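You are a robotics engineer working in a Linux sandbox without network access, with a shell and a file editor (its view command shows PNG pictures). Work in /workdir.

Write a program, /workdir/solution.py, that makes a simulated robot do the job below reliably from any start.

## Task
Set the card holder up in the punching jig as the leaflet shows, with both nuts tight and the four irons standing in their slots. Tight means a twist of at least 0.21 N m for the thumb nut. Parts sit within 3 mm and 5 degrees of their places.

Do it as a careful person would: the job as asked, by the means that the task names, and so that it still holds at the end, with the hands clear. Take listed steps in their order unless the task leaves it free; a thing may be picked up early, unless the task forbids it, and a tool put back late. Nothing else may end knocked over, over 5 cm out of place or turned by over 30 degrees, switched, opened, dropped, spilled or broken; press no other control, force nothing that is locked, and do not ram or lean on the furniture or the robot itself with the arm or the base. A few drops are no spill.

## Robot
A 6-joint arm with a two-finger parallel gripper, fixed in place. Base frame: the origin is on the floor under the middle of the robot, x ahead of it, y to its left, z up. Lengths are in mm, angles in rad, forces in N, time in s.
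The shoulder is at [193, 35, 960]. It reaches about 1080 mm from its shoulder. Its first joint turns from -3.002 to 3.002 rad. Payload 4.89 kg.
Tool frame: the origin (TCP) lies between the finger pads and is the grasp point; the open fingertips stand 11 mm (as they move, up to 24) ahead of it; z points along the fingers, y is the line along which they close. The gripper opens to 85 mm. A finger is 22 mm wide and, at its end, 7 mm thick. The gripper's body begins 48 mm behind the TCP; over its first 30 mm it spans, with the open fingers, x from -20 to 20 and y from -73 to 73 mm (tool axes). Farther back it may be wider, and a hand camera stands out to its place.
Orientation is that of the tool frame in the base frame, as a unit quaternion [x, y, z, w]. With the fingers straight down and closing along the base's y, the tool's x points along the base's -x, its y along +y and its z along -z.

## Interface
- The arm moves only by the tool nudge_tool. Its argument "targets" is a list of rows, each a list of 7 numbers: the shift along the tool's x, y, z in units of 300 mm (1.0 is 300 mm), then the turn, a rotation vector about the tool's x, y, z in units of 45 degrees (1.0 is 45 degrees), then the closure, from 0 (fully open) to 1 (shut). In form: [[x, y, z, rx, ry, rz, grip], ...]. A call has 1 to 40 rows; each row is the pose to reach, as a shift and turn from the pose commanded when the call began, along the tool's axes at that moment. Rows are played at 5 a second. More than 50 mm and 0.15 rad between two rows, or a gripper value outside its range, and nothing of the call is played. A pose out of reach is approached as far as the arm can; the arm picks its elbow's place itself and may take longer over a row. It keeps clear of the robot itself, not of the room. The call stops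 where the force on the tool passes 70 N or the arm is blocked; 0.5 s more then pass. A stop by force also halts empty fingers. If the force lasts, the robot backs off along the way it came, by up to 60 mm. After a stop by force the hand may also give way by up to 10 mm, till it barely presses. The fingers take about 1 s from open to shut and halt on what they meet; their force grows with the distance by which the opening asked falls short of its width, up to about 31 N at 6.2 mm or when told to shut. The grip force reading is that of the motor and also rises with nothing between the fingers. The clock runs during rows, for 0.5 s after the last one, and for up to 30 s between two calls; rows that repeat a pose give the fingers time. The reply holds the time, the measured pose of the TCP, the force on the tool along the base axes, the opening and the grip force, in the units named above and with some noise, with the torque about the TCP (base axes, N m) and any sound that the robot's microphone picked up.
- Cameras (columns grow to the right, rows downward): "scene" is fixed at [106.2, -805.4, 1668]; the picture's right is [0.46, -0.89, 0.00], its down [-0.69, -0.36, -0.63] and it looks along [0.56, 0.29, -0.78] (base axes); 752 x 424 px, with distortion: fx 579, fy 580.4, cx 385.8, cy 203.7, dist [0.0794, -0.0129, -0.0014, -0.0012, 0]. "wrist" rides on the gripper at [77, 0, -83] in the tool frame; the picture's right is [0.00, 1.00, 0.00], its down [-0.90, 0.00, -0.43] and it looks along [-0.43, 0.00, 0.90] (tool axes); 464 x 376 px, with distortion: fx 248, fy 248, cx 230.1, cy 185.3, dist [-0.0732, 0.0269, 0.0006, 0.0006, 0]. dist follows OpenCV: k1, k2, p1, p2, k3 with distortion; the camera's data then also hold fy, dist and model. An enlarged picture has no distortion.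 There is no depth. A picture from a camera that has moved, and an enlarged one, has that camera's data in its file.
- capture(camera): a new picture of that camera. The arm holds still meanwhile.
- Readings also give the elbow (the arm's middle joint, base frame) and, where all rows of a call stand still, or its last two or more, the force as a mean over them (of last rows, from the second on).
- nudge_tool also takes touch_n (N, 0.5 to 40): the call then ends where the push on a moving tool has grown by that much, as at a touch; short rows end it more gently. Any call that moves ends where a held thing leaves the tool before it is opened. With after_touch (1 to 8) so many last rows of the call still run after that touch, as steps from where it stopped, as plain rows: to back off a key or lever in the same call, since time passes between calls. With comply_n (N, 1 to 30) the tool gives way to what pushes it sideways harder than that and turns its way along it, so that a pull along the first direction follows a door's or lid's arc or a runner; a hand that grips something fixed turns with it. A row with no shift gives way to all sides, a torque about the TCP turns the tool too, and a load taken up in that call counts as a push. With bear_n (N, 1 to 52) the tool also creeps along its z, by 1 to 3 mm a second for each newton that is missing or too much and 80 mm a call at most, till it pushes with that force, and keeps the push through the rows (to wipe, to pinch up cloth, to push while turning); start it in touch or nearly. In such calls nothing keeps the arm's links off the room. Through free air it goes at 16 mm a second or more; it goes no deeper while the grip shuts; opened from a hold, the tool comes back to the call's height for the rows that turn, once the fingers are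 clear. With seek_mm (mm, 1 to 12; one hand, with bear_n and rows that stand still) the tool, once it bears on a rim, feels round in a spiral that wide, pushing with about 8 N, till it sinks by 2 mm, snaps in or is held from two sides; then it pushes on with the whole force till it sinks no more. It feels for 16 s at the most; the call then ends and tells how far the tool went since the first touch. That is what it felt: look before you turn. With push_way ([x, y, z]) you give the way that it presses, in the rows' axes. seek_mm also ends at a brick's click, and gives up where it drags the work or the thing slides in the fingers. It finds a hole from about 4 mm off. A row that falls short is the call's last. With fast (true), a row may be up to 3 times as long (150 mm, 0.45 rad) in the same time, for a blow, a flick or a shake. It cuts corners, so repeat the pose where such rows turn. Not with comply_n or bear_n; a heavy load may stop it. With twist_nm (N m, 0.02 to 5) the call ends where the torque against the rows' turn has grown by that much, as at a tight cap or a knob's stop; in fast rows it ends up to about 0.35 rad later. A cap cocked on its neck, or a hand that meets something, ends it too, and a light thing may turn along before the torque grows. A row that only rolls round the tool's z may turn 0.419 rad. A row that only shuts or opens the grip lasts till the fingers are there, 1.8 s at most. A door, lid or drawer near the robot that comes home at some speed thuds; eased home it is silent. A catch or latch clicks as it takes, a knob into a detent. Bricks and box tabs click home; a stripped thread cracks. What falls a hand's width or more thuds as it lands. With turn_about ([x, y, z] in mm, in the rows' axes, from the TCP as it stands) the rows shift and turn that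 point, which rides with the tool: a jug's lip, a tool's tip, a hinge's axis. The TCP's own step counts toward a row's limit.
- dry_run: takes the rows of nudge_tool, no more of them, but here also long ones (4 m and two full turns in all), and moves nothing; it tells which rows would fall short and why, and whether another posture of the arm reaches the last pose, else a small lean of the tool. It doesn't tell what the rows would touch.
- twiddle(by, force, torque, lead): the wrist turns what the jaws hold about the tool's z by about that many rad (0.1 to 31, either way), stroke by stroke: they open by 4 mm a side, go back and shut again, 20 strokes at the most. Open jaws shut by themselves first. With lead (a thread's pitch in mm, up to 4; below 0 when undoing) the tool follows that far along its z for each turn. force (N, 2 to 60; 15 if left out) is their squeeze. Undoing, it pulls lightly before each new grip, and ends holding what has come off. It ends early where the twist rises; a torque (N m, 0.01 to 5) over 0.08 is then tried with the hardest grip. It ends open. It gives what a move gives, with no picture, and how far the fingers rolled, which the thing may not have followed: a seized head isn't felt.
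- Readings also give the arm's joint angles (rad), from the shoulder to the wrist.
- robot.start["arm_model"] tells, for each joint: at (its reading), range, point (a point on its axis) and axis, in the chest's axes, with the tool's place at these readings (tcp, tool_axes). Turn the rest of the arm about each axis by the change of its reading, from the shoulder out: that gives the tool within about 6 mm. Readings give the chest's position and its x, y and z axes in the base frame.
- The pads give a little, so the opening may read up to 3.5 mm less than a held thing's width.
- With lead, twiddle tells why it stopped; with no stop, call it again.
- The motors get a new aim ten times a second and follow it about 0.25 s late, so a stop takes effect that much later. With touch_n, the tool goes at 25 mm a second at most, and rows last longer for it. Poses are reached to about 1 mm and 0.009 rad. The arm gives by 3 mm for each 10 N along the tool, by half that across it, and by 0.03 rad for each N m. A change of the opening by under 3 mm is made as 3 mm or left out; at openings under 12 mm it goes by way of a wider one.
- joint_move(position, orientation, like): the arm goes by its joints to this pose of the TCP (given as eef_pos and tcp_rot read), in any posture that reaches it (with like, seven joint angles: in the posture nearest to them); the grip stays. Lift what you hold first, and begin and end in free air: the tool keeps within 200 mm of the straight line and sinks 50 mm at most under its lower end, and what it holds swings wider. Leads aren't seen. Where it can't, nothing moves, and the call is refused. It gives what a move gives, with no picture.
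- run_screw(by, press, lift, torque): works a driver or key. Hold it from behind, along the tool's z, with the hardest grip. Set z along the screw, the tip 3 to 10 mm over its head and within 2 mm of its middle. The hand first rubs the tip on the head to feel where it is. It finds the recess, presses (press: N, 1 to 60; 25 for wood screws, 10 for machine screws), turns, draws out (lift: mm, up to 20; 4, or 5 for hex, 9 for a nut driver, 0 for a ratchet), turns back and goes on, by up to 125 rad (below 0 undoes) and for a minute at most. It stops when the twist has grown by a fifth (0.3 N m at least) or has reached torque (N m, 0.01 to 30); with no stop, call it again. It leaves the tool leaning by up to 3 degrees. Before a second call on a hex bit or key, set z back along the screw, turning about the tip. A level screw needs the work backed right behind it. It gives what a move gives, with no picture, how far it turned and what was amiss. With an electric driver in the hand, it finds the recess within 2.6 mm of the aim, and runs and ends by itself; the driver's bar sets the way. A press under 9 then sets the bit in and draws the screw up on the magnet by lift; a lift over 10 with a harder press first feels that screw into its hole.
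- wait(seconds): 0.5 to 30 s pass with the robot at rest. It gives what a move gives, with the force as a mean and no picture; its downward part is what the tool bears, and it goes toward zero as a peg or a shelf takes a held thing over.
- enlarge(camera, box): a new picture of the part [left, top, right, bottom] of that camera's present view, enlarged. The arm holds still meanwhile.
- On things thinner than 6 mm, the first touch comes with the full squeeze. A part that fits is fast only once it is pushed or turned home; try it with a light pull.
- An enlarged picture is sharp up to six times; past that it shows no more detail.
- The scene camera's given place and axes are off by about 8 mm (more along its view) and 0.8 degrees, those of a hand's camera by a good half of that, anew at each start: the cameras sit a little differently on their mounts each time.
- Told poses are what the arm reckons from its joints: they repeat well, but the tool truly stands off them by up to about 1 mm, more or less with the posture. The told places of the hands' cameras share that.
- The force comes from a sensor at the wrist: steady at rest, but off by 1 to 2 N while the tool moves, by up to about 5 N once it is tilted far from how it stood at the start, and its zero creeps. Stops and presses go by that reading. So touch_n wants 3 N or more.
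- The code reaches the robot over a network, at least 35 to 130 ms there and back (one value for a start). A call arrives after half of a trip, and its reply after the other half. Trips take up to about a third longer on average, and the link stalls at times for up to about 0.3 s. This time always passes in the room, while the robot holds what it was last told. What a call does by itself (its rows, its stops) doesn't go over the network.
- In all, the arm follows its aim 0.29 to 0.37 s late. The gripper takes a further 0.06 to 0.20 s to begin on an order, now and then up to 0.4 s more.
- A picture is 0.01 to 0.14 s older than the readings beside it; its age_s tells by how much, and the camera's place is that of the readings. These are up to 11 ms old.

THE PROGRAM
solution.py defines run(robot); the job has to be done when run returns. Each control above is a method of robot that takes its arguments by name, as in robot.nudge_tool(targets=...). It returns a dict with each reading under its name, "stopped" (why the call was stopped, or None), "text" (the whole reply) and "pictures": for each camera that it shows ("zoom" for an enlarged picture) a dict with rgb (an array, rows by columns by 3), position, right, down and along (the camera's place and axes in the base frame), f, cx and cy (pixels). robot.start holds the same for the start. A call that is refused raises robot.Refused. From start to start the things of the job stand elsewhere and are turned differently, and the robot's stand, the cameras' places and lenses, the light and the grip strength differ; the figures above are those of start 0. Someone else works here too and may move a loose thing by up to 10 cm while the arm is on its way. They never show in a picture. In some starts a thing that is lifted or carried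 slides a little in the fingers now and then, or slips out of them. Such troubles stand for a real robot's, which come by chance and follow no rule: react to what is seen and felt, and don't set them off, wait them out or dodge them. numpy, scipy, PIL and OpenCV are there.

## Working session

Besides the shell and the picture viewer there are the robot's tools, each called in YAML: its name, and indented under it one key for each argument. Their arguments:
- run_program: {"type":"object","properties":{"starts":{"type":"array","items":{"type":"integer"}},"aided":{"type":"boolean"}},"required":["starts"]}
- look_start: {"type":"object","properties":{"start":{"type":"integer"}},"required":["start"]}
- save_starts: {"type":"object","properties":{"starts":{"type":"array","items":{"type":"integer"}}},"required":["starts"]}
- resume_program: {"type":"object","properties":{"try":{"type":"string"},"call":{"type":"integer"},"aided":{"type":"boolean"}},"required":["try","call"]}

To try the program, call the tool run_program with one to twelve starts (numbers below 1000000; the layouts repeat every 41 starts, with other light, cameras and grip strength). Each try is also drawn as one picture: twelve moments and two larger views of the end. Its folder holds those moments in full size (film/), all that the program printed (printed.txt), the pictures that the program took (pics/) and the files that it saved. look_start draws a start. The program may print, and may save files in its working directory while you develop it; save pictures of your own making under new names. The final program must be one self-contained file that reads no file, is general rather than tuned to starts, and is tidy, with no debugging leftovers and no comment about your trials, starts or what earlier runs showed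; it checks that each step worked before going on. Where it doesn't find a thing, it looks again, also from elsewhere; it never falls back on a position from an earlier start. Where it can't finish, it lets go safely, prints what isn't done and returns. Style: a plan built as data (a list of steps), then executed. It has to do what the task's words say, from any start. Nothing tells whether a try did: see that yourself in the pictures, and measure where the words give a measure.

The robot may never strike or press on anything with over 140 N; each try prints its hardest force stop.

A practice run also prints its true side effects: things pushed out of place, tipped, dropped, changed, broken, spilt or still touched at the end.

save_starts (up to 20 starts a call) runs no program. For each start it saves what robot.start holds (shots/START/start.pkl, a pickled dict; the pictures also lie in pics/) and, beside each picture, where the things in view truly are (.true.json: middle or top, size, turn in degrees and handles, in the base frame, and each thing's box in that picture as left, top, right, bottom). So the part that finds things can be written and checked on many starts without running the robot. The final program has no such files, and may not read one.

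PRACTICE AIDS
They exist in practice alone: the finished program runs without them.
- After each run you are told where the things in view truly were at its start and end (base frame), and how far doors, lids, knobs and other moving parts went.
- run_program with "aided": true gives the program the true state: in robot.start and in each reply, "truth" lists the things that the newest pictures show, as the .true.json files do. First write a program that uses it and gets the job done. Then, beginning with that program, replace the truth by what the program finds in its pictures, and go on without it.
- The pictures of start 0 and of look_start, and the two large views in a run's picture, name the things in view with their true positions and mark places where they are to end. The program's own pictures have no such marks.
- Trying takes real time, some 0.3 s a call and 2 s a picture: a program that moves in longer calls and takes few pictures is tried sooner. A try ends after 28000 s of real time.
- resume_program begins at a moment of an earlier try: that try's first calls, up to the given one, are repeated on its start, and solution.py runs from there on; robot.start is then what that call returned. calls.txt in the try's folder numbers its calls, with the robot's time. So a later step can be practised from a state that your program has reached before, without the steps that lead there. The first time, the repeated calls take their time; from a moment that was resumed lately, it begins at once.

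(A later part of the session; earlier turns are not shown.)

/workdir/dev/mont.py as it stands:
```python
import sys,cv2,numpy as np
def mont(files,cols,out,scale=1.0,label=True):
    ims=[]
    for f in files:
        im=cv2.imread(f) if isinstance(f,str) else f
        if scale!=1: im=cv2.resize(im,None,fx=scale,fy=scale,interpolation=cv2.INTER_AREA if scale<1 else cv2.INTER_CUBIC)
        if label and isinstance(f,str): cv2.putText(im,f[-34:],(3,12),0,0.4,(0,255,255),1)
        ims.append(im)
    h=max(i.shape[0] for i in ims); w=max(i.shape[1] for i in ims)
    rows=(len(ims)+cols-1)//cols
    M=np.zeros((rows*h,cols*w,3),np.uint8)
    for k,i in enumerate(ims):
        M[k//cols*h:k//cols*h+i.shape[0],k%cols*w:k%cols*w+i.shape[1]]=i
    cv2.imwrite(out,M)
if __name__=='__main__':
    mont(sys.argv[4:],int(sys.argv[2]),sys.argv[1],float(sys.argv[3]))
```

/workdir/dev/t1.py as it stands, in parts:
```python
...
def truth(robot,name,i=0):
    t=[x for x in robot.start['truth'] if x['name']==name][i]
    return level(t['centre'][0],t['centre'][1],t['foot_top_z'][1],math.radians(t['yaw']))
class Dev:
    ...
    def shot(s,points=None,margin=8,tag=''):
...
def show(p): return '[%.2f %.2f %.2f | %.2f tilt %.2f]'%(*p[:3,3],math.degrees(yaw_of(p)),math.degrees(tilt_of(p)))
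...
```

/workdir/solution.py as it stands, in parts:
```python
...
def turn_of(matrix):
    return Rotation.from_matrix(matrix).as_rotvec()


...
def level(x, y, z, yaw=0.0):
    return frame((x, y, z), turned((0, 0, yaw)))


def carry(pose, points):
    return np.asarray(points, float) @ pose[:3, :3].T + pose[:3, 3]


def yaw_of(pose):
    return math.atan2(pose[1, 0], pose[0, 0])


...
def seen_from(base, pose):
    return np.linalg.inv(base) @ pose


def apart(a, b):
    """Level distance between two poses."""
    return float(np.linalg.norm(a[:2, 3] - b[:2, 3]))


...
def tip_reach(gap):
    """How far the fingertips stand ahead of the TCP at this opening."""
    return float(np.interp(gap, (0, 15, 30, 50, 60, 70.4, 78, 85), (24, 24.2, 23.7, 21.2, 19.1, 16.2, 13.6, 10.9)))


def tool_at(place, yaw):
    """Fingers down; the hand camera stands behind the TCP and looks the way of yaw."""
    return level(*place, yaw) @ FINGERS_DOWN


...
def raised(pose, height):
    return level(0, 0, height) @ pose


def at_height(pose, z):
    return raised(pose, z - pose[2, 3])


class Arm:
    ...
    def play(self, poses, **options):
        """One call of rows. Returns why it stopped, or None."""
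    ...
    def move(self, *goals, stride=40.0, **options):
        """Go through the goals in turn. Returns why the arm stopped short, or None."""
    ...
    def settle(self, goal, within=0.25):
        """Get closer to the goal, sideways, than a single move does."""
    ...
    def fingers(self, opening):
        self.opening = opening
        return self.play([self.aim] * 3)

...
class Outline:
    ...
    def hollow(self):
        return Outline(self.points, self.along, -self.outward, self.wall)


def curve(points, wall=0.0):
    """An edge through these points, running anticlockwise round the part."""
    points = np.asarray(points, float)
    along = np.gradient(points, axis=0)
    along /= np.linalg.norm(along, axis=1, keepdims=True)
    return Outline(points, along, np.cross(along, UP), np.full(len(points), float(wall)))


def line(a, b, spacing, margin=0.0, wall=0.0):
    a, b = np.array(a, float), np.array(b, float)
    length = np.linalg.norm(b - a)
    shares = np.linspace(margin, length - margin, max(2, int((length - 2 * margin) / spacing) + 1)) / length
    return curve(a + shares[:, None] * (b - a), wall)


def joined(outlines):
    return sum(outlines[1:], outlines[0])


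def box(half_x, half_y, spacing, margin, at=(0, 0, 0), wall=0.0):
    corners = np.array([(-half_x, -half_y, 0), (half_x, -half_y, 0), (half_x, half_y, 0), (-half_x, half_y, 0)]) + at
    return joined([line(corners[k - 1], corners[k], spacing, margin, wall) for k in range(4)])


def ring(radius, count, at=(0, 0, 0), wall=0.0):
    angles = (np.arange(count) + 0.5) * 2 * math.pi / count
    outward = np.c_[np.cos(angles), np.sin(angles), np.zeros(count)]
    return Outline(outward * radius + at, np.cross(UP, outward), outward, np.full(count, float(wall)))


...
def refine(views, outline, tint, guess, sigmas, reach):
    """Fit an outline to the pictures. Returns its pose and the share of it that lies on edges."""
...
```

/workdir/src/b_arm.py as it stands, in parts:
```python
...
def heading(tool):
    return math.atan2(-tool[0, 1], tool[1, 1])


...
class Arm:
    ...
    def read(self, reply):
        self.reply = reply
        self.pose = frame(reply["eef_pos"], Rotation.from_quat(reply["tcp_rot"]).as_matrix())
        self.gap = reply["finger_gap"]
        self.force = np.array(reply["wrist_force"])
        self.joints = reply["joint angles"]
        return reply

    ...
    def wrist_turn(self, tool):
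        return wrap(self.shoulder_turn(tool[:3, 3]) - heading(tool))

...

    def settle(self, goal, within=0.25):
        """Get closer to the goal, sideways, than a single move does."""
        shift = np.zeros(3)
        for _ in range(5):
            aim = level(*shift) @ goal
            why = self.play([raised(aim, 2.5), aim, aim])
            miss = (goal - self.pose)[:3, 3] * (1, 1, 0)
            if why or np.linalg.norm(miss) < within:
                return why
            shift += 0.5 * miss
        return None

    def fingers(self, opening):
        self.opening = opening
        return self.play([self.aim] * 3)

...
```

run_program:
  starts: [2]
  aided: true

```text
start 2: the program ran to its end; ended at 122 s after 76 calls; force stops 0; side effects: none; picture: runs/008_start2/film.png
truly, at the start (base frame, mm): punching jig middle [630.0, -244.0, 775.0], turned -172.0 degrees; punching pad middle [606.0, 163.0, 760.0], turned -96.0 degrees; tan back panel middle [589.0, 39.0, 764.0], turned -100.0 degrees; brown pocket panel middle [572.0, -85.0, 764.0], turned -95.0 degrees; clear guide plate middle [610.0, -473.0, 779.0], turned -91.0 degrees; fibre washer middle [536.0, -426.0, 765.0], turned -91.0 degrees; fibre washer middle [535.0, -476.0, 765.0], turned -91.0 degrees; narrow stitching iron middle [529.0, -616.0, 807.0], turned -91.0 degrees; narrow stitching iron middle [530.0, -526.0, 807.0], turned -91.0 degrees; wide stitching iron middle [528.0, -661.0, 807.0], turned -91.0 degrees; wide stitching iron middle [529.0, -571.0, 807.0], turned -91.0 degrees; thumb nut middle [613.0, -593.0, 770.0], turned -91.0 degrees; thumb nut middle [612.0, -653.0, 770.0], turned -91.0 degrees; iron tray middle [579.0, -542.0, 765.0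], turned -91.0 degrees; leather tray middle [589.0, 39.0, 756.0], turned -98.0 degrees
truly, at the end (base frame, mm): punching jig middle [630.0, -244.0, 775.0], turned -173.0 degrees; punching pad middle [629.0, -244.0, 769.0], turned -173.0 degrees; tan back panel middle [631.0, -244.0, 775.0], turned -172.0 degrees; brown pocket panel middle [566.0, -85.0, 764.0], turned -95.0 degrees; clear guide plate middle [610.0, -473.0, 779.0], turned -91.0 degrees; fibre washer middle [536.0, -426.0, 765.0], turned -91.0 degrees; fibre washer middle [535.0, -476.0, 765.0], turned -91.0 degrees; narrow stitching iron middle [529.0, -616.0, 807.0], turned -91.0 degrees; narrow stitching iron middle [530.0, -526.0, 807.0], turned -91.0 degrees; wide stitching iron middle [528.0, -661.0, 807.0], turned -91.0 degrees; wide stitching iron middle [529.0, -571.0, 807.0], turned -91.0 degrees; thumb nut middle [613.0, -593.0, 770.0], turned -91.0 degrees; thumb nut middle [612.0, -653.0, 770.0], turned -91.0 degrees; leather tray middle [589.0, 39.0, 756.0], turned -98.0 degrees; iron tray middle [579.0, -542.0, 765.0], turned -91.0 degrees; tape backing scrap middle [938.0, -351.0, 750.0], its own corners [[922.0, -349.0, 750.0], [923.0, -358.0, 750.0], [952.0, -353.0, 750.0], [950.0, -346.0, 750.0]], 100% lying open
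.7230769230769231
[630.46 -244.09 764.23 | -172.38 tilt 0.00] 0.9692307692307692
[630.42 -244.29 763.84 | -172.42 tilt 0.00] 0.9230769230769231
[630.46 -244.11 763.45 | -172.46 tilt 0.00] 0.9384615384615385
array([-7.89310834e-01,  1.20704998e+00, -3.58080302e+00, -6.60146447e-03,
        3.35597164e-03, -3.35289581e-03])
pad [606.36 162.93 764.95 | -95.72 tilt 0.00] 0.9358974358974359
 at [ 0.04  0.27 -0.23]
 gap 63.9 41.3 [ 0.  -0.4  1.2]
None 63.9
None 63.9
 jig [630.56 -244.18 764.00 | -172.62 tilt 0.00] 0.6307692307692307
 held [628.57 -244.33 825.38 | -171.65 tilt 1.35] expected [630.41 -244.43 824.65 | -172.14 tilt 0.05] 0.7307692307692307
 down stopped in row 9: the force on the tool changed by as much as was asked; the commanded pose now lies on the row's line, as far along as the tool got [-0.29 -0.12 36.08] [-1.  -0.3  0.4]
 open 72.9 [0.2 0.  0.3]
 placed [0.50 -0.36 10.50 | -0.26 tilt 0.08] 0.9230769230769231
back [589.23 37.63 765.25 | -99.75 tilt 0.00] 0.9868421052631579
 at [ 0.17 -0.03  0.08]
 gap 68.1 20.6 [ 0.4 -0.1  0.2]
None 68.1
None 68.1
 jig [630.45 -244.42 764.00 | -172.22 tilt 0.00] 0.4153846153846154
 held [630.71 -243.92 822.88 | -172.40 tilt 0.39] expected [629.95 -244.05 822.85 | -172.28 tilt 0.36] 0.8552631578947368
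 down stopped in row 19: the force on the tool changed by as much as was asked; the commanded pose now lies on the row's line, as far along as the tool got [0.56 0.39 9.98] [ 0.4 -0.4  0.3]
 open 74.8 [0.3 0.1 0.1]
 placed [-0.35 -0.10 12.65 | 0.32 tilt 0.21] 0.9078947368421053
pocket [572.20 -85.75 764.45 | -94.81 tilt 0.00] 0.9841269841269841
 at [0.09 0.16 0.58]
 gap 27.6 0.0 [ 0.3 -0.2  0.5]
None 27.6
None 27.6
 jig [630.69 -244.01 764.00 | -172.54 tilt 0.00] 0.676923076923077
 held [626.26 -230.24 813.87 | -172.60 tilt 0.65] expected [628.39 -229.15 813.13 | -172.19 tilt 0.21] 0.12698412698412698
 down stopped in row 19: the force on the tool changed by as much as was asked; the commanded pose now lies on the row's line, as far along as the tool got [0.33 0.2  0.87] [ 0.9 -0.2  0.9]
 open 36.8 [ 0.8 -0.1  0.8]
 placed [-0.40 -14.71 13.71 | 0.72 tilt 1.80] 0.2222222222222222
array([[-9.91202482e-01,  1.32354224e-01,  0.00000000e+00,
         6.30434850e+02],
       [-1.32354224e-01, -9.91202482e-01,  0.00000000e+00,
        -2.44166406e+02],
       [ 0.00000000e+00,  0.00000000e+00,  1.00000000e+00,
         7.64000000e+02],
       [ 0.00000000e+00,  0.00000000e+00,  0.00000000e+00,
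         1.00000000e+00]])
```

```bash
cd /workdir; d=$(ls -d runs/* | tail -1); head -22 $d/printed.txt; python3 dev/mont.py tmp/m.png 4 1 $(ls $d/pics/*zoom.png | tail -12)
```

```text
None [-0.2  0.1  0.1] -0.002 True
None [-0.03 -0.18 -0.4 ] -1.731 True
None [ 0.3 -0.1  0. ] 0.002 True
None [-0.02  0.32  0.7 ] 1.649 True
None [ 0.1 -0.4 -0.1] 2.798 True
[-0.79  1.21 -3.58] [-0.378  0.192 -0.192] [630.43 -244.17 764.00 | -172.39 tilt 0.00] 0.8476923076923077
[630.33 -244.11 764.36 | -172.38 tilt 0.00] 0.9923076923076923
[630.88 -245.68 766.07 | -172.44 tilt 0.00] 0.7230769230769231
[630.46 -244.09 764.23 | -172.38 tilt 0.00] 0.9692307692307692
[630.42 -244.29 763.84 | -172.42 tilt 0.00] 0.9230769230769231
[630.46 -244.11 763.45 | -172.46 tilt 0.00] 0.9384615384615385
array([-7.89310834e-01,  1.20704998e+00, -3.58080302e+00, -6.60146447e-03,
        3.35597164e-03, -3.35289581e-03])
pad [606.36 162.93 764.95 | -95.72 tilt 0.00] 0.9358974358974359
 at [ 0.04  0.27 -0.23]
 gap 63.9 41.3 [ 0.  -0.4  1.2]
None 63.9
None 63.9
 jig [630.56 -244.18 764.00 | -172.62 tilt 0.00] 0.6307692307692307
 held [628.57 -244.33 825.38 | -171.65 tilt 1.35] expected [630.41 -244.43 824.65 | -172.14 tilt 0.05] 0.7307692307692307
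 down stopped in row 9: the force on the tool changed by as much as was asked; the commanded pose now lies on the row's line, as far along as the tool got [-0.29 -0.12 36.08] [-1.  -0.3  0.4]
 open 72.9 [0.2 0.  0.3]
```

View /workdir/tmp/m.png

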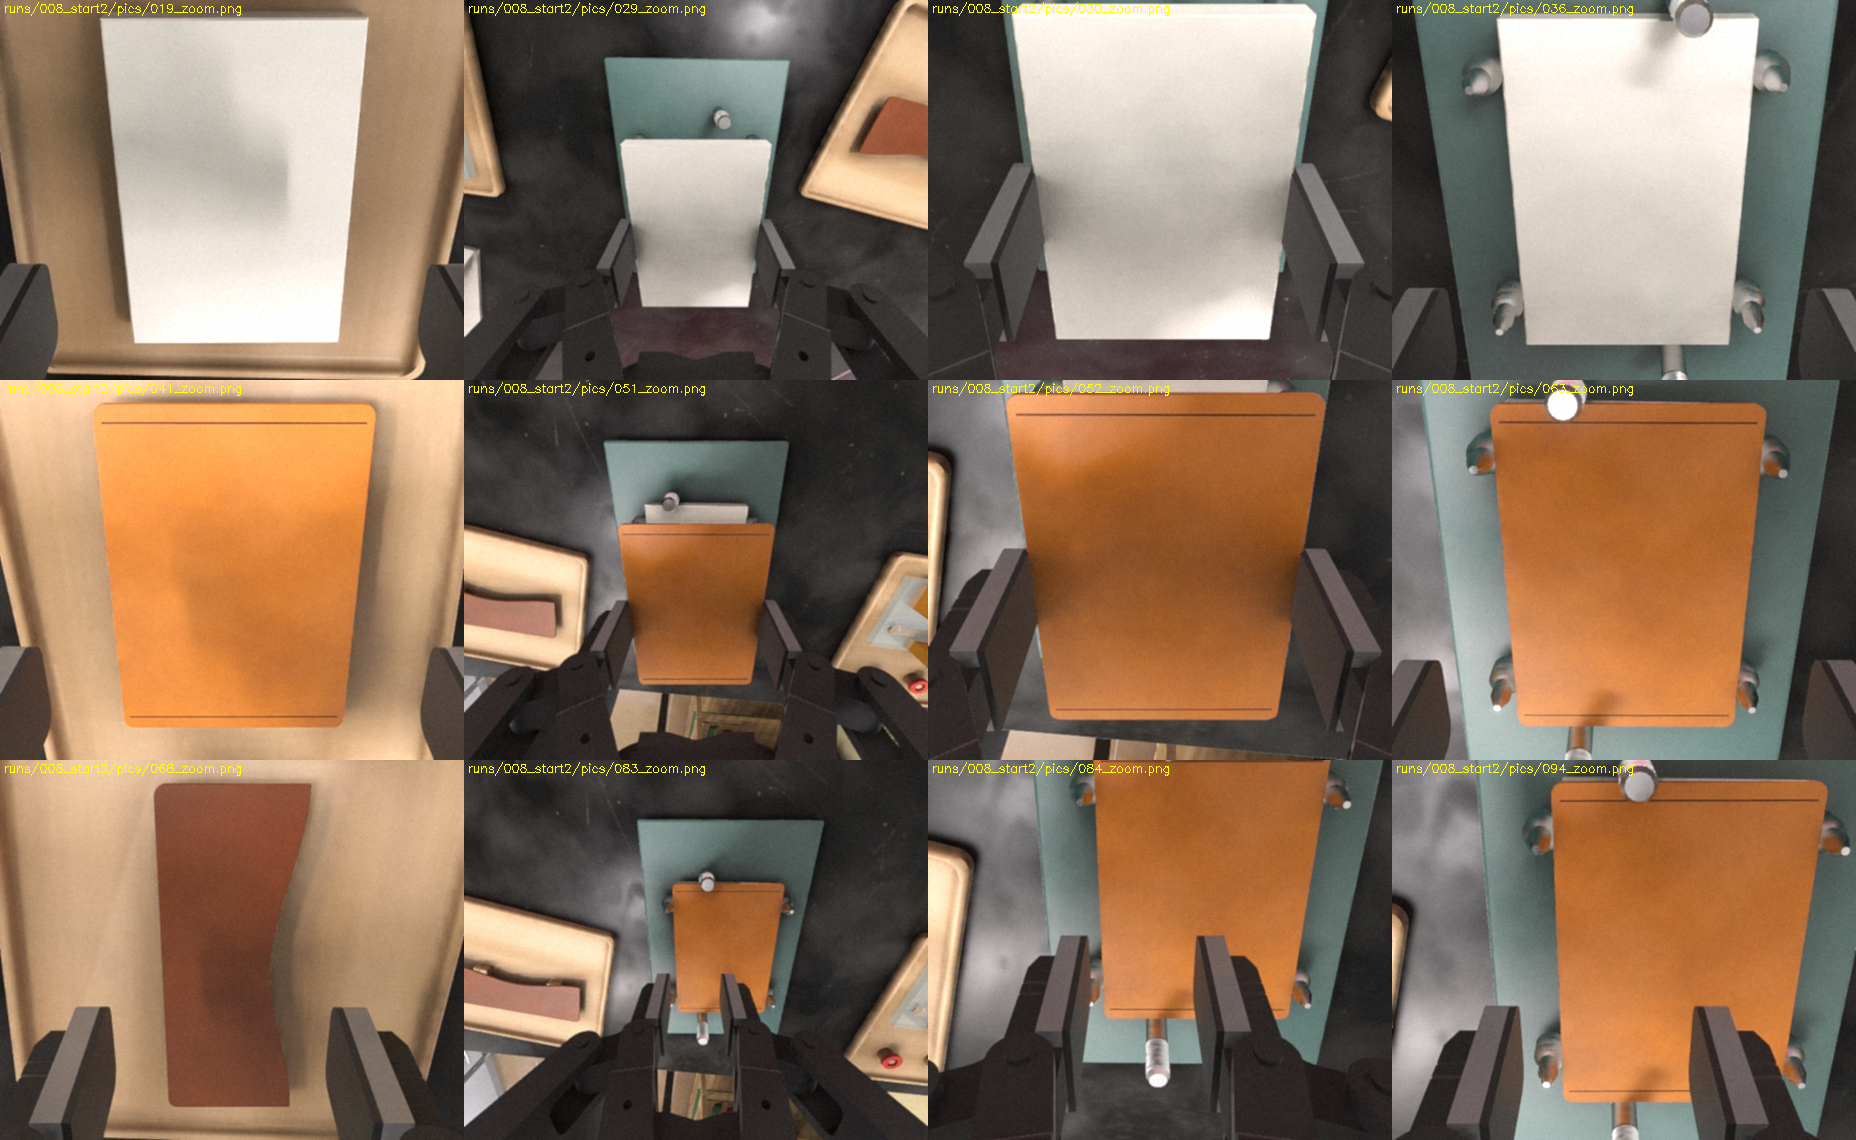

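```bash
cd /workdir; cat > dev/t3.py <<'E'
MOUNT=np.array([-7.89310834e-01,  1.20704998e+00, -3.58080302e+00, -6.60146447e-03,3.35597164e-03, -3.35289581e-03])
def run(robot):
    d=Dev(robot); a=d.arm; d.mount=MOUNT
    for (x,y,yaw) in ((630,-100,0.3),(500,-300,1.0)):
      for opts in ({},{'touch_n':4}):
        t=tool_at((x,y,880),yaw)
        a.move(t); out=[]
        for k in range(1,13):
            g=raised(t,-2.5*k); a.play([g,g],**opts); out.append((a.pose-g)[:3,3])
        print(opts); print(np.round(np.array(out).T,1))
    xs=np.linspace(47,-47,24)
    POCK=joined([line((-50,-19,0),(50,-19,0),4,5,2),line((50,-19,0),(50,19,0),4,4,2),line((-50,19,0),(-50,-19,0),4,4,2),curve(np.c_[xs,15-4*np.cos(xs*math.pi/50),0*xs],2)]); KT=(0,-1.,0)
    P=truth(robot,'brown pocket panel'); yaw=yaw_of(P)
    for tipz in (-6,-4.5,-3.5,-2.8):
        t=tool_at(carry(P,(0,-3.5,0)),yaw); a.opening=52
        a.move(at_height(a.aim,820),at_height(t,820))
        v=d.shot(carry(P,POCK.points)); P,sh=refine([v],POCK,KT,P,[3,3,1.5,0,0,.03],5); print(show(P),sh); yaw=yaw_of(P)
        P=at_height(P,765)
        t=tool_at(carry(P,(0,-3.5,tipz+tip_reach(31))),yaw)
        a.move(raised(t,12)); a.settle(raised(t,12)); a.move(t,stride=4); print(np.round((a.pose-t)[:3,3],2))
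        for g in (42,36,31,28):
            a.fingers(g); print(g,a.gap,a.reply['finger_force'],a.force)
        d.shot(carry(P,POCK.points))
        a.fingers(52)
E
cat src/[abc]_*.py dev/t1.py dev/t3.py > solution.py
```

```text
(no output)
```

run_program:
  starts: [2]
  aided: true

```text
start 2: the program ran to its end; ended at 136 s after 111 calls; force stops 0; side effects: none; picture: runs/009_start2/film.png
truly, at the start (base frame, mm): punching jig middle [630.0, -244.0, 775.0], turned -172.0 degrees; punching pad middle [606.0, 163.0, 760.0], turned -96.0 degrees; tan back panel middle [589.0, 39.0, 764.0], turned -100.0 degrees; brown pocket panel middle [572.0, -85.0, 764.0], turned -95.0 degrees; clear guide plate middle [610.0, -473.0, 779.0], turned -91.0 degrees; fibre washer middle [536.0, -426.0, 765.0], turned -91.0 degrees; fibre washer middle [535.0, -476.0, 765.0], turned -91.0 degrees; narrow stitching iron middle [529.0, -616.0, 807.0], turned -91.0 degrees; narrow stitching iron middle [530.0, -526.0, 807.0], turned -91.0 degrees; wide stitching iron middle [528.0, -661.0, 807.0], turned -91.0 degrees; wide stitching iron middle [529.0, -571.0, 807.0], turned -91.0 degrees; thumb nut middle [613.0, -593.0, 770.0], turned -91.0 degrees; thumb nut middle [612.0, -653.0, 770.0], turned -91.0 degrees; iron tray middle [579.0, -542.0, 765.0], turned -91.0 degrees; leather tray middle [589.0, 39.0, 756.0], turned -98.0 degrees
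truly, at the end (base frame, mm): punching jig middle [630.0, -244.0, 775.0], turned -172.0 degrees; tan back panel middle [589.0, 39.0, 764.0], turned -100.0 degrees; brown pocket panel middle [572.0, -85.0, 764.0], turned -95.0 degrees; clear guide plate middle [610.0, -473.0, 779.0], turned -91.0 degrees; fibre washer middle [536.0, -426.0, 765.0], turned -91.0 degrees; fibre washer middle [535.0, -476.0, 765.0], turned -91.0 degrees; narrow stitching iron middle [529.0, -616.0, 807.0], turned -91.0 degrees; narrow stitching iron middle [530.0, -526.0, 807.0], turned -91.0 degrees; wide stitching iron middle [528.0, -661.0, 807.0], turned -91.0 degrees; wide stitching iron middle [529.0, -571.0, 807.0], turned -91.0 degrees; thumb nut middle [613.0, -593.0, 770.0], turned -91.0 degrees; thumb nut middle [612.0, -653.0, 770.0], turned -91.0 degrees; leather tray middle [589.0, 39.0, 756.0], turned -98.0 degrees; clear ruler middle [950.0, -38.0, 752.0], turned 151.0 degrees; leather card holder middle [956.0, -132.0, 751.0], turned -69.0 degrees; lining cloth middle [952.0, 94.0, 756.0], its own corners [[790.0, 276.0, 750.0], [761.0, 120.0, 750.0], [1022.0, -88.0, 751.0], [1117.0, 115.0, 756.0]], 100% lying open
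{}
[[-0.4 -0.2 -0.4 -0.3 -0.1 -0.2 -0.1 -0.1 -0.1 -0.2 -0.1 -0.1]
 [-0.4  0.   0.   0.1  0.   0.1  0.2  0.3  0.  -0.1  0.   0. ]
 [-0.2  0.2 -0.5  0.1 -0.3  0.  -0.2  0.2 -0.4  0.2 -0.4  0.1]]
{'touch_n': 4}
[[ 0.1  0.3  0.1  0.2  0.   0.1  0.2  0.   0.1 -0.2  0.1  0.1]
 [-0.1  0.1  0.  -0.1  0.1  0.2  0.2  0.4  0.3  0.3  0.3  0.1]
 [ 0.3 -0.1  0.5 -0.3  0.4 -0.3  0.2 -0.2  0.3 -0.4  0.2 -0.3]]
{}
[[ 1.   0.   0.9  0.4  0.5  0.6  0.7 -0.3 -0.3  0.  -0.3 -0.5]
 [-0.2 -0.8 -0.3  0.6  0.2 -0.2 -0.1  0.4 -0.4 -0.6  0.2  0.1]
 [-0.2  0.3 -0.1  0.2 -0.1  0.5  0.1  0.3 -0.2  0.2 -0.6  0.4]]
{'touch_n': 4}
[[-0.2 -0.1 -0.3  0.  -0.2 -0.1 -0.1 -0.2 -0.1 -0.1 -0.1 -0.3]
 [-0.1  0.   0.1 -0.1 -0.2 -0.2  0.  -0.3 -0.1 -0.2  0.  -0.3]
 [ 0.7  0.   0.5  0.   0.4 -0.1  0.5 -0.1  0.2 -0.3  0.3  0. ]]
[572.32 -85.80 764.42 | -94.78 tilt 0.00] 1.0
[-0.03 -0.09  0.02]
42 42.3 0.0 [0.7 0.  0.1]
36 36.3 0.0 [0.7 0.  0.2]
31 31.3 0.1 [ 0.8 -0.1  0.3]
28 31.3 19.5 [ 0.8 -0.1  0.2]
[572.88 -85.85 764.53 | -94.66 tilt 0.00] 0.9841269841269841
[ 0.31 -0.04 -0.08]
42 42.1 0.1 [ 0.5 -0.2 -0.1]
36 36.1 0.0 [ 0.9 -0.5 -0.3]
31 31.3 0.3 [ 1.  -0.5  0. ]
28 31.3 18.9 [ 0.7 -0.6 -0.1]
[573.61 -85.74 764.48 | -94.56 tilt 0.00] 1.0
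[-0.32 -0.44  0.32]
42 42.3 0.0 [0.9 0.1 0.2]
36 36.3 0.0 [ 0.9 -0.1  0.2]
31 31.3 0.1 [ 1.1 -0.2  0.3]
28 31.3 19.5 [ 1.  -0.1  0.4]
[573.70 -85.76 764.48 | -94.56 tilt 0.00] 1.0
[ 0.09 -0.02  0.33]
42 42.3 0.0 [ 0.5  0.  -0.1]
36 36.3 0.1 [ 1.  -0.1 -0.3]
31 31.3 0.0 [ 0.9  0.2 -0.1]
28 28.3 0.2 [ 0.6  0.1 -0.2]
```

```bash
cd /workdir; d=$(ls -d runs/* | tail -1); head -12 $d/printed.txt; python3 dev/mont.py tmp/m.png 4 1 $(ls $d/pics/*zoom.png | tail -8)
```

```text
{}
[[-0.4 -0.2 -0.4 -0.3 -0.1 -0.2 -0.1 -0.1 -0.1 -0.2 -0.1 -0.1]
 [-0.4  0.   0.   0.1  0.   0.1  0.2  0.3  0.  -0.1  0.   0. ]
 [-0.2  0.2 -0.5  0.1 -0.3  0.  -0.2  0.2 -0.4  0.2 -0.4  0.1]]
{'touch_n': 4}
[[ 0.1  0.3  0.1  0.2  0.   0.1  0.2  0.   0.1 -0.2  0.1  0.1]
 [-0.1  0.1  0.  -0.1  0.1  0.2  0.2  0.4  0.3  0.3  0.3  0.1]
 [ 0.3 -0.1  0.5 -0.3  0.4 -0.3  0.2 -0.2  0.3 -0.4  0.2 -0.3]]
{}
[[ 1.   0.   0.9  0.4  0.5  0.6  0.7 -0.3 -0.3  0.  -0.3 -0.5]
 [-0.2 -0.8 -0.3  0.6  0.2 -0.2 -0.1  0.4 -0.4 -0.6  0.2  0.1]
 [-0.2  0.3 -0.1  0.2 -0.1  0.5  0.1  0.3 -0.2  0.2 -0.6  0.4]]
```

View /workdir/tmp/m.png

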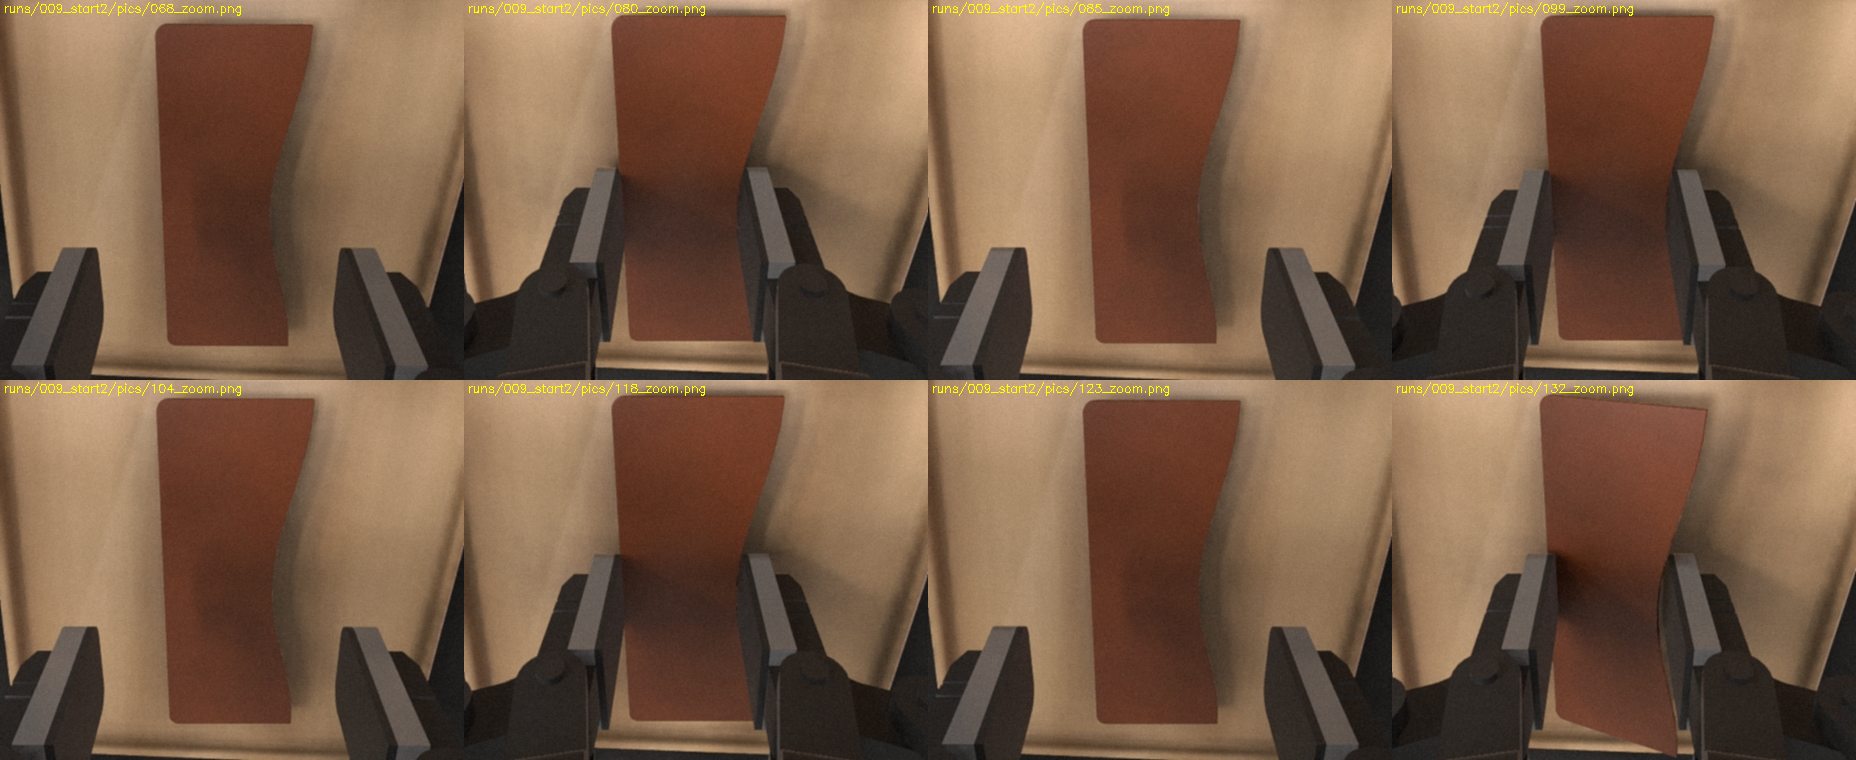

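```bash
cd /workdir; cat > dev/t4.py <<'E'
def run(robot):
    d=Dev(robot); a=d.arm
    np.set_printoptions(linewidth=200,suppress=True)
    for (x,y,yaw) in ((500,-300,1.0),(700,-300,-2.5),(650,0,2),(600,-200,0)):
      for opts in ({},{'touch_n':4},{}):
        t=tool_at((x,y,900),yaw)
        a.move(t); out=[]; 
        for k in range(1,13):
            g=raised(t,-2.5*k); a.play([g,g],**opts); 
            out.append(np.r_[(a.pose-g)[:3,3],np.degrees(turn_of(a.pose[:3,:3]@g[:3,:3].T)),a.reply['time']])
        o=np.array(out)
        print((x,y,yaw),opts,'mean',np.round(o.mean(0)[:6],2),'sd',np.round(o.std(0)[:6],2))
        if o.std(0)[:2].max()>.25: print(np.round(o.T,1))
E
cat src/[abc]_*.py dev/t1.py dev/t4.py > solution.py
```

```text
(no output)
```

run_program:
  starts: [2]
  aided: true

```text
start 2: the program ran to its end; ended at 192 s after 158 calls; force stops 0; side effects: none; picture: runs/010_start2/film.png
truly, at the start (base frame, mm): punching jig middle [630.0, -244.0, 775.0], turned -172.0 degrees; punching pad middle [606.0, 163.0, 760.0], turned -96.0 degrees; tan back panel middle [589.0, 39.0, 764.0], turned -100.0 degrees; brown pocket panel middle [572.0, -85.0, 764.0], turned -95.0 degrees; clear guide plate middle [610.0, -473.0, 779.0], turned -91.0 degrees; fibre washer middle [536.0, -426.0, 765.0], turned -91.0 degrees; fibre washer middle [535.0, -476.0, 765.0], turned -91.0 degrees; narrow stitching iron middle [529.0, -616.0, 807.0], turned -91.0 degrees; narrow stitching iron middle [530.0, -526.0, 807.0], turned -91.0 degrees; wide stitching iron middle [528.0, -661.0, 807.0], turned -91.0 degrees; wide stitching iron middle [529.0, -571.0, 807.0], turned -91.0 degrees; thumb nut middle [613.0, -593.0,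 770.0], turned -91.0 degrees; thumb nut middle [612.0, -653.0, 770.0], turned -91.0 degrees; iron tray middle [579.0, -542.0, 765.0], turned -91.0 degrees; leather tray middle [589.0, 39.0, 756.0], turned -98.0 degrees
truly, at the end (base frame, mm): punching jig middle [630.0, -244.0, 775.0], turned -172.0 degrees; punching pad middle [606.0, 163.0, 760.0], turned -96.0 degrees; tan back panel middle [589.0, 39.0, 764.0], turned -100.0 degrees; brown pocket panel middle [572.0, -85.0, 764.0], turned -95.0 degrees; clear guide plate middle [610.0, -473.0, 779.0], turned -91.0 degrees; fibre washer middle [536.0, -426.0, 765.0], turned -91.0 degrees; fibre washer middle [535.0, -476.0, 765.0], turned -91.0 degrees; narrow stitching iron middle [529.0, -616.0, 807.0], turned -91.0 degrees; narrow stitching iron middle [530.0, -526.0, 807.0], turned -91.0 degrees; wide stitching iron middle [528.0, -661.0, 807.0], turned -91.0 degrees; wide stitching iron middle [529.0, -571.0, 807.0], turned -91.0 degrees; thumb nut middle [613.0, -593.0, 770.0], turned -91.0 degrees; thumb nut middle [612.0, -653.0, 770.0], turned -91.0 degrees; leather tray middle [589.0, 39.0, 756.0], turned -98.0 degrees; iron tray middle [579.0, -542.0, 765.0], turned -91.0 degrees; leather card holder middle [956.0, -132.0, 751.0], turned -69.0 degrees
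  0.  ]
(500, -300, 1.0) {} mean [-0.32  0.01 -0.06  0.01 -0.03 -0.05] sd [0.15 0.12 0.3  0.09 0.17 0.04]
(700, -300, -2.5) {} mean [ 0.09 -0.05 -0.01  0.02  0.1   0.1 ] sd [0.21 0.3  0.3  0.04 0.25 0.17]
[[-0.1 -0.1 -0.2 -0.2  0.4  0.1  0.5  0.2  0.   0.1  0.2  0.2]
 [ 0.1  0.2  0.3  0.4 -0.4 -0.4 -0.6 -0.3  0.   0.1 -0.1  0.1]
 [ 0.1 -0.4  0.  -0.4  0.1 -0.4  0.1  0.1  0.4 -0.1  0.6 -0.2]
 [ 0.   0.   0.   0.   0.   0.1  0.   0.  -0.  -0.  -0.  -0. ]
 [ 0.3  0.3  0.3  0.3  0.3  0.4  0.3  0.3 -0.3 -0.3 -0.3 -0.3]
 [ 0.2  0.2  0.2  0.2  0.2  0.2  0.2  0.2 -0.1 -0.1 -0.1 -0.1]
 [53.4 54.5 55.6 56.8 57.9 59.  60.1 61.2 62.3 63.4 64.5 65.6]]
(700, -300, -2.5) {'touch_n': 4} mean [ 0.23  0.24 -0.06 -0.04 -0.25 -0.14] sd [0.1  0.1  0.28 0.   0.   0.  ]
(700, -300, -2.5) {} mean [ 0.27  0.41  0.01 -0.14 -0.09 -0.14] sd [0.08 0.11 0.28 0.12 0.2  0.  ]
(650, 0, 2) {} mean [-0.22  0.08  0.35 -0.08  0.09  0.16] sd [0.32 0.19 0.31 0.03 0.04 0.  ]
[[ -1.   -0.8   0.    0.   -0.2  -0.2  -0.1  -0.1  -0.2   0.1   0.   -0.1]
 [ -0.3  -0.2   0.4   0.2   0.    0.3   0.2   0.1   0.1  -0.   -0.    0.1]
 [  0.    0.8   0.2   0.    0.2   1.    0.5   0.    0.6   0.2   0.5   0.2]
 [ -0.   -0.   -0.1  -0.1  -0.1  -0.1  -0.1  -0.1  -0.1  -0.1  -0.1  -0. ]
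 [  0.2   0.2   0.1   0.1   0.1   0.1   0.1   0.1   0.1   0.1   0.1   0.2]
 [  0.2   0.2   0.2   0.2   0.2   0.2   0.2   0.2   0.2   0.2   0.2   0.2]
 [104.3 105.4 106.5 107.6 108.7 109.8 110.9 112.  113.1 114.2 115.3 116.4]]
(650, 0, 2) {'touch_n': 4} mean [ 0.   -0.03  0.07  0.22  0.13 -0.19] sd [0.09 0.12 0.32 0.   0.   0.  ]
(650, 0, 2) {} mean [ 0.12 -0.14  0.03  0.14  0.04 -0.09] sd [0.12 0.12 0.27 0.15 0.14 0.18]
(600, -200, 0) {} mean [ 0.21 -0.19  0.12 -0.    0.   -0.  ] sd [0.11 0.12 0.37 0.11 0.23 0.23]
(600, -200, 0) {'touch_n': 4} mean [ 0.06  0.15 -0.26 -0.11  0.23 -0.23] sd [0.13 0.19 0.25 0.   0.   0.  ]
(600, -200, 0) {} mean [ 0.01  0.33  0.    0.08 -0.15  0.15] sd [0.27 0.19 0.25 0.09 0.17 0.17]
[[  0.1   0.1   0.1   0.2   0.2   0.2   0.2  -0.1   0.   -0.8   0.   -0.1]
 [  0.    0.3   0.4   0.4   0.3   0.4   0.2   0.6   0.6   0.    0.5   0.2]
 [  0.1  -0.4   0.3  -0.3   0.1   0.    0.2  -0.4  -0.1   0.4  -0.1   0.2]
 [ -0.1  -0.1   0.1   0.1   0.1   0.1   0.1   0.1   0.1   0.1   0.1   0.1]
 [  0.2   0.2  -0.2  -0.2  -0.2  -0.2  -0.2  -0.2  -0.2  -0.2  -0.2  -0.2]
 [ -0.2  -0.2   0.2   0.2   0.2   0.2   0.2   0.2   0.2   0.2   0.2   0.2]
 [179.4 180.5 181.6 182.7 183.8 184.9 186.  187.1 188.2 189.3 190.4 191.5]]
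```

```bash
cd /workdir; d=$(ls -d runs/* | tail -1); head -c -1500 $d/printed.txt
```

```text
(500, -300, 1.0) {} mean [-0.12  0.11 -0.11 -0.02  0.03 -0.12] sd [0.32 0.37 0.39 0.1  0.19 0.22]
[[ 0.5  0.2 -0.4  0.5 -0.3 -0.2 -0.2 -0.2 -0.2 -0.4 -0.4 -0.4]
 [ 0.   1.1  0.   0.7  0.  -0.1  0.   0.1 -0.2 -0.2 -0.1  0. ]
 [ 0.6 -0.1 -0.8 -0.2  0.5 -0.2  0.3 -0.4 -0.1 -0.4  0.  -0.5]
 [ 0.1  0.1  0.1  0.1  0.1 -0.2 -0.2 -0.2 -0.2  0.1  0.1  0.1]
 [-0.1 -0.1 -0.1 -0.1 -0.1  0.3  0.3  0.3  0.3 -0.1 -0.1 -0.1]
 [ 0.1  0.1  0.1  0.1  0.1 -0.4 -0.4 -0.4 -0.4 -0.1 -0.1 -0.1]
 [ 4.   5.1  6.2  7.3  8.4  9.5 10.6 11.8 12.8 14.  15.1 16.2]]
(500, -300, 1.0) {'touch_n': 4} mean [-0.33 -0.03 -0.09  0.05 -0.1  -0.07] sd [0.14 0.08 0.34 0.   0.   0.  ]
(500, -300, 1.0) {} mean [-0.32  0.01 -0.06  0.01 -0.03 -0.05] sd [0.15 0.12 0.3  0.09 0.17 0.04]
(700, -300, -2.5) {} mean [ 0.09 -0.05 -0.01  0.02  0.1   0.1 ] sd [0.21 0.3  0.3  0.04 0.25 0.17]
[[-0.1 -0.1 -0.2 -0.2  0.4  0.1  0.5  0.2  0.   0.1  0.2  0.2]
 [ 0.1  0.2  0.3  0.4 -0.4 -0.4 -0.6 -0.3  0.   0.1 -0.1  0.1]
 [ 0.1 -0.4  0.  -0.4  0.1 -0.4  0.1  0.1  0.4 -0.1  0.6 -0.2]
 [ 0.   0.   0.   0.   0.   0.1  0.   0.  -0.  -0.  -0.  -0. ]
 [ 0.3  0.3  0.3  0.3  0.3  0.4  0.3  0.3 -0.3 -0.3 -0.3 -0.3]
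 [ 0.2  0.2  0.2  0.2  0.2  0.2  0.2  0.2 -0.1 -0.1 -0.1 -0.1]
 [53.4 54.5 55.6 56.8 57.9 59.  60.1 61.2 62.3 63.4 64.5 65.6]]
(700, -300, -2.5) {'touch_n': 4} mean [ 0.23  0.24 -0.06 -0.04 -0.25 -0.14] sd [0.1  0.1  0.28 0.   0.   0.  ]
(700, -300, -2.5) {} mean [ 0.27  0.41  0.01 -0.14 -0.09 -0.14] sd [0.08 0.11 0.28 0.12 0.2  0.  ]
(650, 0, 2) {} mean [-0.22  0.08  0.35 -0.08  0.09  0.16] sd [0.32 0.19 0.31 0.03 0.04 0.  ]
[[ -1.   -0.8   0.    0.   -0.2  -0.2  -0.1  -0.1 
```

```bash
cd /workdir; python3 - <<'E'
s=open('src/b_arm.py').read()
i=s.index('    def settle('); j=s.index('    def fingers(')
s=s[:i]+'''    def lower(self, goal, touch=4.0, stride=2.0, point=(0, 0, 0), stages=(9, 6, 3, 0)):
        """Feel the way straight down, in stages that steer a point of the tool over its place at the goal.
        Returns why the arm stopped short, or None."""
        shift = np.zeros(3)
        for height in stages:
            if height and goal[2, 3] + height > self.aim[2, 3] - 2:
                continue
            aim = level(*shift) @ raised(goal, height)
            if apart(aim, self.aim) > 1.5 or not np.allclose(aim[:3, :3], self.aim[:3, :3], atol=0.004):
                self.move(at_height(aim, self.aim[2, 3]), stride=5, touch_n=touch)
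            why = self.move(aim, stride=stride, touch_n=touch)
            if why:
                return why
            shift += 0.6 * (carry(goal, point) - carry(self.pose, point)) * (1, 1, 0)
        return None

'''+s[j:]
open('src/b_arm.py','w').write(s)
E
cat > dev/t5.py <<'E'
MOUNT=np.array([-7.89310834e-01,  1.20704998e+00, -3.58080302e+00, -6.60146447e-03,3.35597164e-03, -3.35289581e-03])
J=level(630.43,-244.17,764,math.radians(-172.39))
JIG=box(84.9,54.9,4,5,wall=13); JIG_T=(-1.0,1.1,0.0)
PAD=box(50,32,4,3,wall=10); PT=(0,0,1.)
BACK=box(50,34,4,5,wall=1.5); BT=(1.0,0,-1.)
xs=np.linspace(47,-47,24)
POCK=joined([line((-50,-19,0),(50,-19,0),4,5,1.5),line((50,-19,0),(50,19,0),4,4,1.5),line((-50,19,0),(-50,-19,0),4,4,1.5),curve(np.c_[xs,15-4*np.cos(xs*math.pi/50),0*xs],1.5)]); KT=(0,-1.,0)
SL=[((s*45.5,19,0),5.37,10.47) for s in (1,-1)]+[((s*16,-28,0),14.45,5.38) for s in (1,-1)]
PLATE=joined([box(a,b,3,1.5,c)+box(a-1.72,b-1.72,3,1.2,c).hollow() for c,a,b in SL]); LT=(0,1.2,-.6)
WASH=ring(9,32,wall=4); WT=(1,-1.2,0)
NUT=ring(13.6,40)+ring(4.45,16).hollow(); NT=(0,1.2,-.6)
def pick(d,name,P,outl,tint,gap,depth,width,off=0,turn=0,squeeze=None,hover=820,sig=[3,3,1.5,0,0,.03],carryz=860,flip=None):
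    a=d.arm
    if flip is None: flip=abs(a.wrist_turn(tool_at(P[:3,3],yaw_of(P)+turn)))>1.6
    turn+=math.pi*flip
    t=tool_at(carry(P,(0,off,0)),yaw_of(P)+turn)
    a.opening=gap
    top=max(a.aim[2,3],hover+40)
    a.move(at_height(a.aim,top),at_height(t,top),at_height(t,hover))
    if outl is not None:
        v=d.shot(carry(P,outl.points))
        P,sh=refine([v],outl,tint,P,sig,3); print(name,show(P),round(sh,2))
    t=tool_at(carry(P,(0,off,-depth+tip_reach(width))),yaw_of(P)+turn)
    why=a.lower(t,touch=6,stride=5,stages=(12,5,0))
    print(' at',why,np.round((a.pose-t)[:3,3],2))
    a.fingers(0 if squeeze is None else width-squeeze); print(' gap',a.gap,a.reply['finger_force'],a.force)
    H=seen_from(a.pose,P)
    print(' lift',a.move(at_height(a.aim,carryz),stride=15),a.gap,a.force)
    return H
def put(d,H,outl,tint,goal,gap,mouth,hover=835,sig=[2,2,1,.03,.03,.03],release=True,base=None,point=None):
    global J
    a=d.arm
    t=J@goal@np.linalg.inv(H); t=tool_at(t[:3,3],heading(t))
    print(' carry',a.move(at_height(t,a.aim[2,3]),at_height(t,hover),stride=30),a.gap)
    v=d.shot()
    J2,sh=refine([v],JIG,JIG_T,J,[3,3,0,0,0,.03],3); print(' jig',show(J2),round(sh,2)); J=J2
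    P=a.pose@H
    if outl is not None:
        v=d.shot(carry(a.pose@H,outl.points))
        P,sh=refine([v],outl,tint,a.pose@H,sig,3); print(' held',show(seen_from(a.pose@H,P)),round(sh,2))
    else: d.shot(carry(P,[(0,0,0),(0,-15,-105),(0,15,-105),(15,0,-105),(-15,0,-105)]))
    H=seen_from(a.pose,P)
    G=J2@goal
    t=level(*G[:3,3],yaw_of(G))@np.linalg.inv(level(*P[:3,3],yaw_of(P)))@a.pose
    t=tool_at(t[:3,3],heading(t))
    why=a.lower(raised(t,mouth+1.5),point=H[:3,3]); print(' mouth',why,np.round((a.pose-t)[:3,3],2),a.force)
    why=a.move(at_height(a.aim,t[2,3]-3),stride=1.5,touch_n=4); print(' down',bool(why),np.round((a.pose-t)[:3,3],2),a.force,a.reply['moment'])
    if not release: return
    d.shot(carry(G,box(60,40,10,1).points))
    a.fingers(gap); print(' open',a.gap,a.force)
    a.move(at_height(a.aim,max(hover,G[2,3]+55)),stride=20)
    if outl is not None:
        v=d.shot(carry(G,outl.points))
        P,sh=refine([v],outl,tint,G,sig,3); print(' placed',show(seen_from(J2,P)),round(sh,2))
    else: d.shot()
E
cat > dev/t6.py <<'E'
def run(robot):
    d=Dev(robot); a=d.arm; d.mount=MOUNT
    H=pick(d,'pad',truth(robot,'punching pad'),PAD,PT,78,7.5,64)
    put(d,H,PAD,PT,level(0,0,10),72,36.5)
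    H=pick(d,'back',truth(robot,'tan back panel'),BACK,BT,80,5,68,squeeze=3)
    put(d,H,BACK,BT,level(0,0,12),75,26.5)
    H=pick(d,'pocket',truth(robot,'brown pocket panel'),POCK,KT,48,4.3,31,off=-3.5,squeeze=3)
    put(d,H,POCK,KT,level(0,-15,14),36,24.5)
    P=truth(robot,'clear guide plate')@level(0,.5,-15.3)
    a.move(at_height(a.aim,900))
    H=pick(d,'plate',P,PLATE,LT,34,1.5,20,off=2,turn=math.pi/2,hover=850,carryz=890)
    put(d,H,PLATE,LT,level(0,0,40.7),30,20,hover=865)
    print(repr(J))
    for i in (0,1):
        a.move(at_height(a.aim,900))
        P=truth(robot,'fibre washer',i)
        H=pick(d,'washer',P,WASH,WT,30,5,18,turn=math.pi/2,hover=830,carryz=890,sig=[3,3,0,0,0,0])
        put(d,H,WASH,WT,level(54.55*(1-2*i),-14,24),23,16.5,hover=845,sig=[2,2,.5,.03,.03,0])
    a.move(at_height(a.aim,900))
    P=truth(robot,'thumb nut',0)
    H=pick(d,'nut',P,NUT,NT,40,12,28,turn=math.pi/2,hover=840,carryz=900,sig=[3,3,0,0,0,0])
    put(d,H,NUT,NT,level(54.55,-14,36.4+31-2),23,2,hover=860,sig=[2,2,.5,.03,.03,0],release=False)
    print(repr(J))
E
cat src/[abc]_*.py dev/t1.py dev/t5.py dev/t6.py > solution.py
```

```text
(no output)
```

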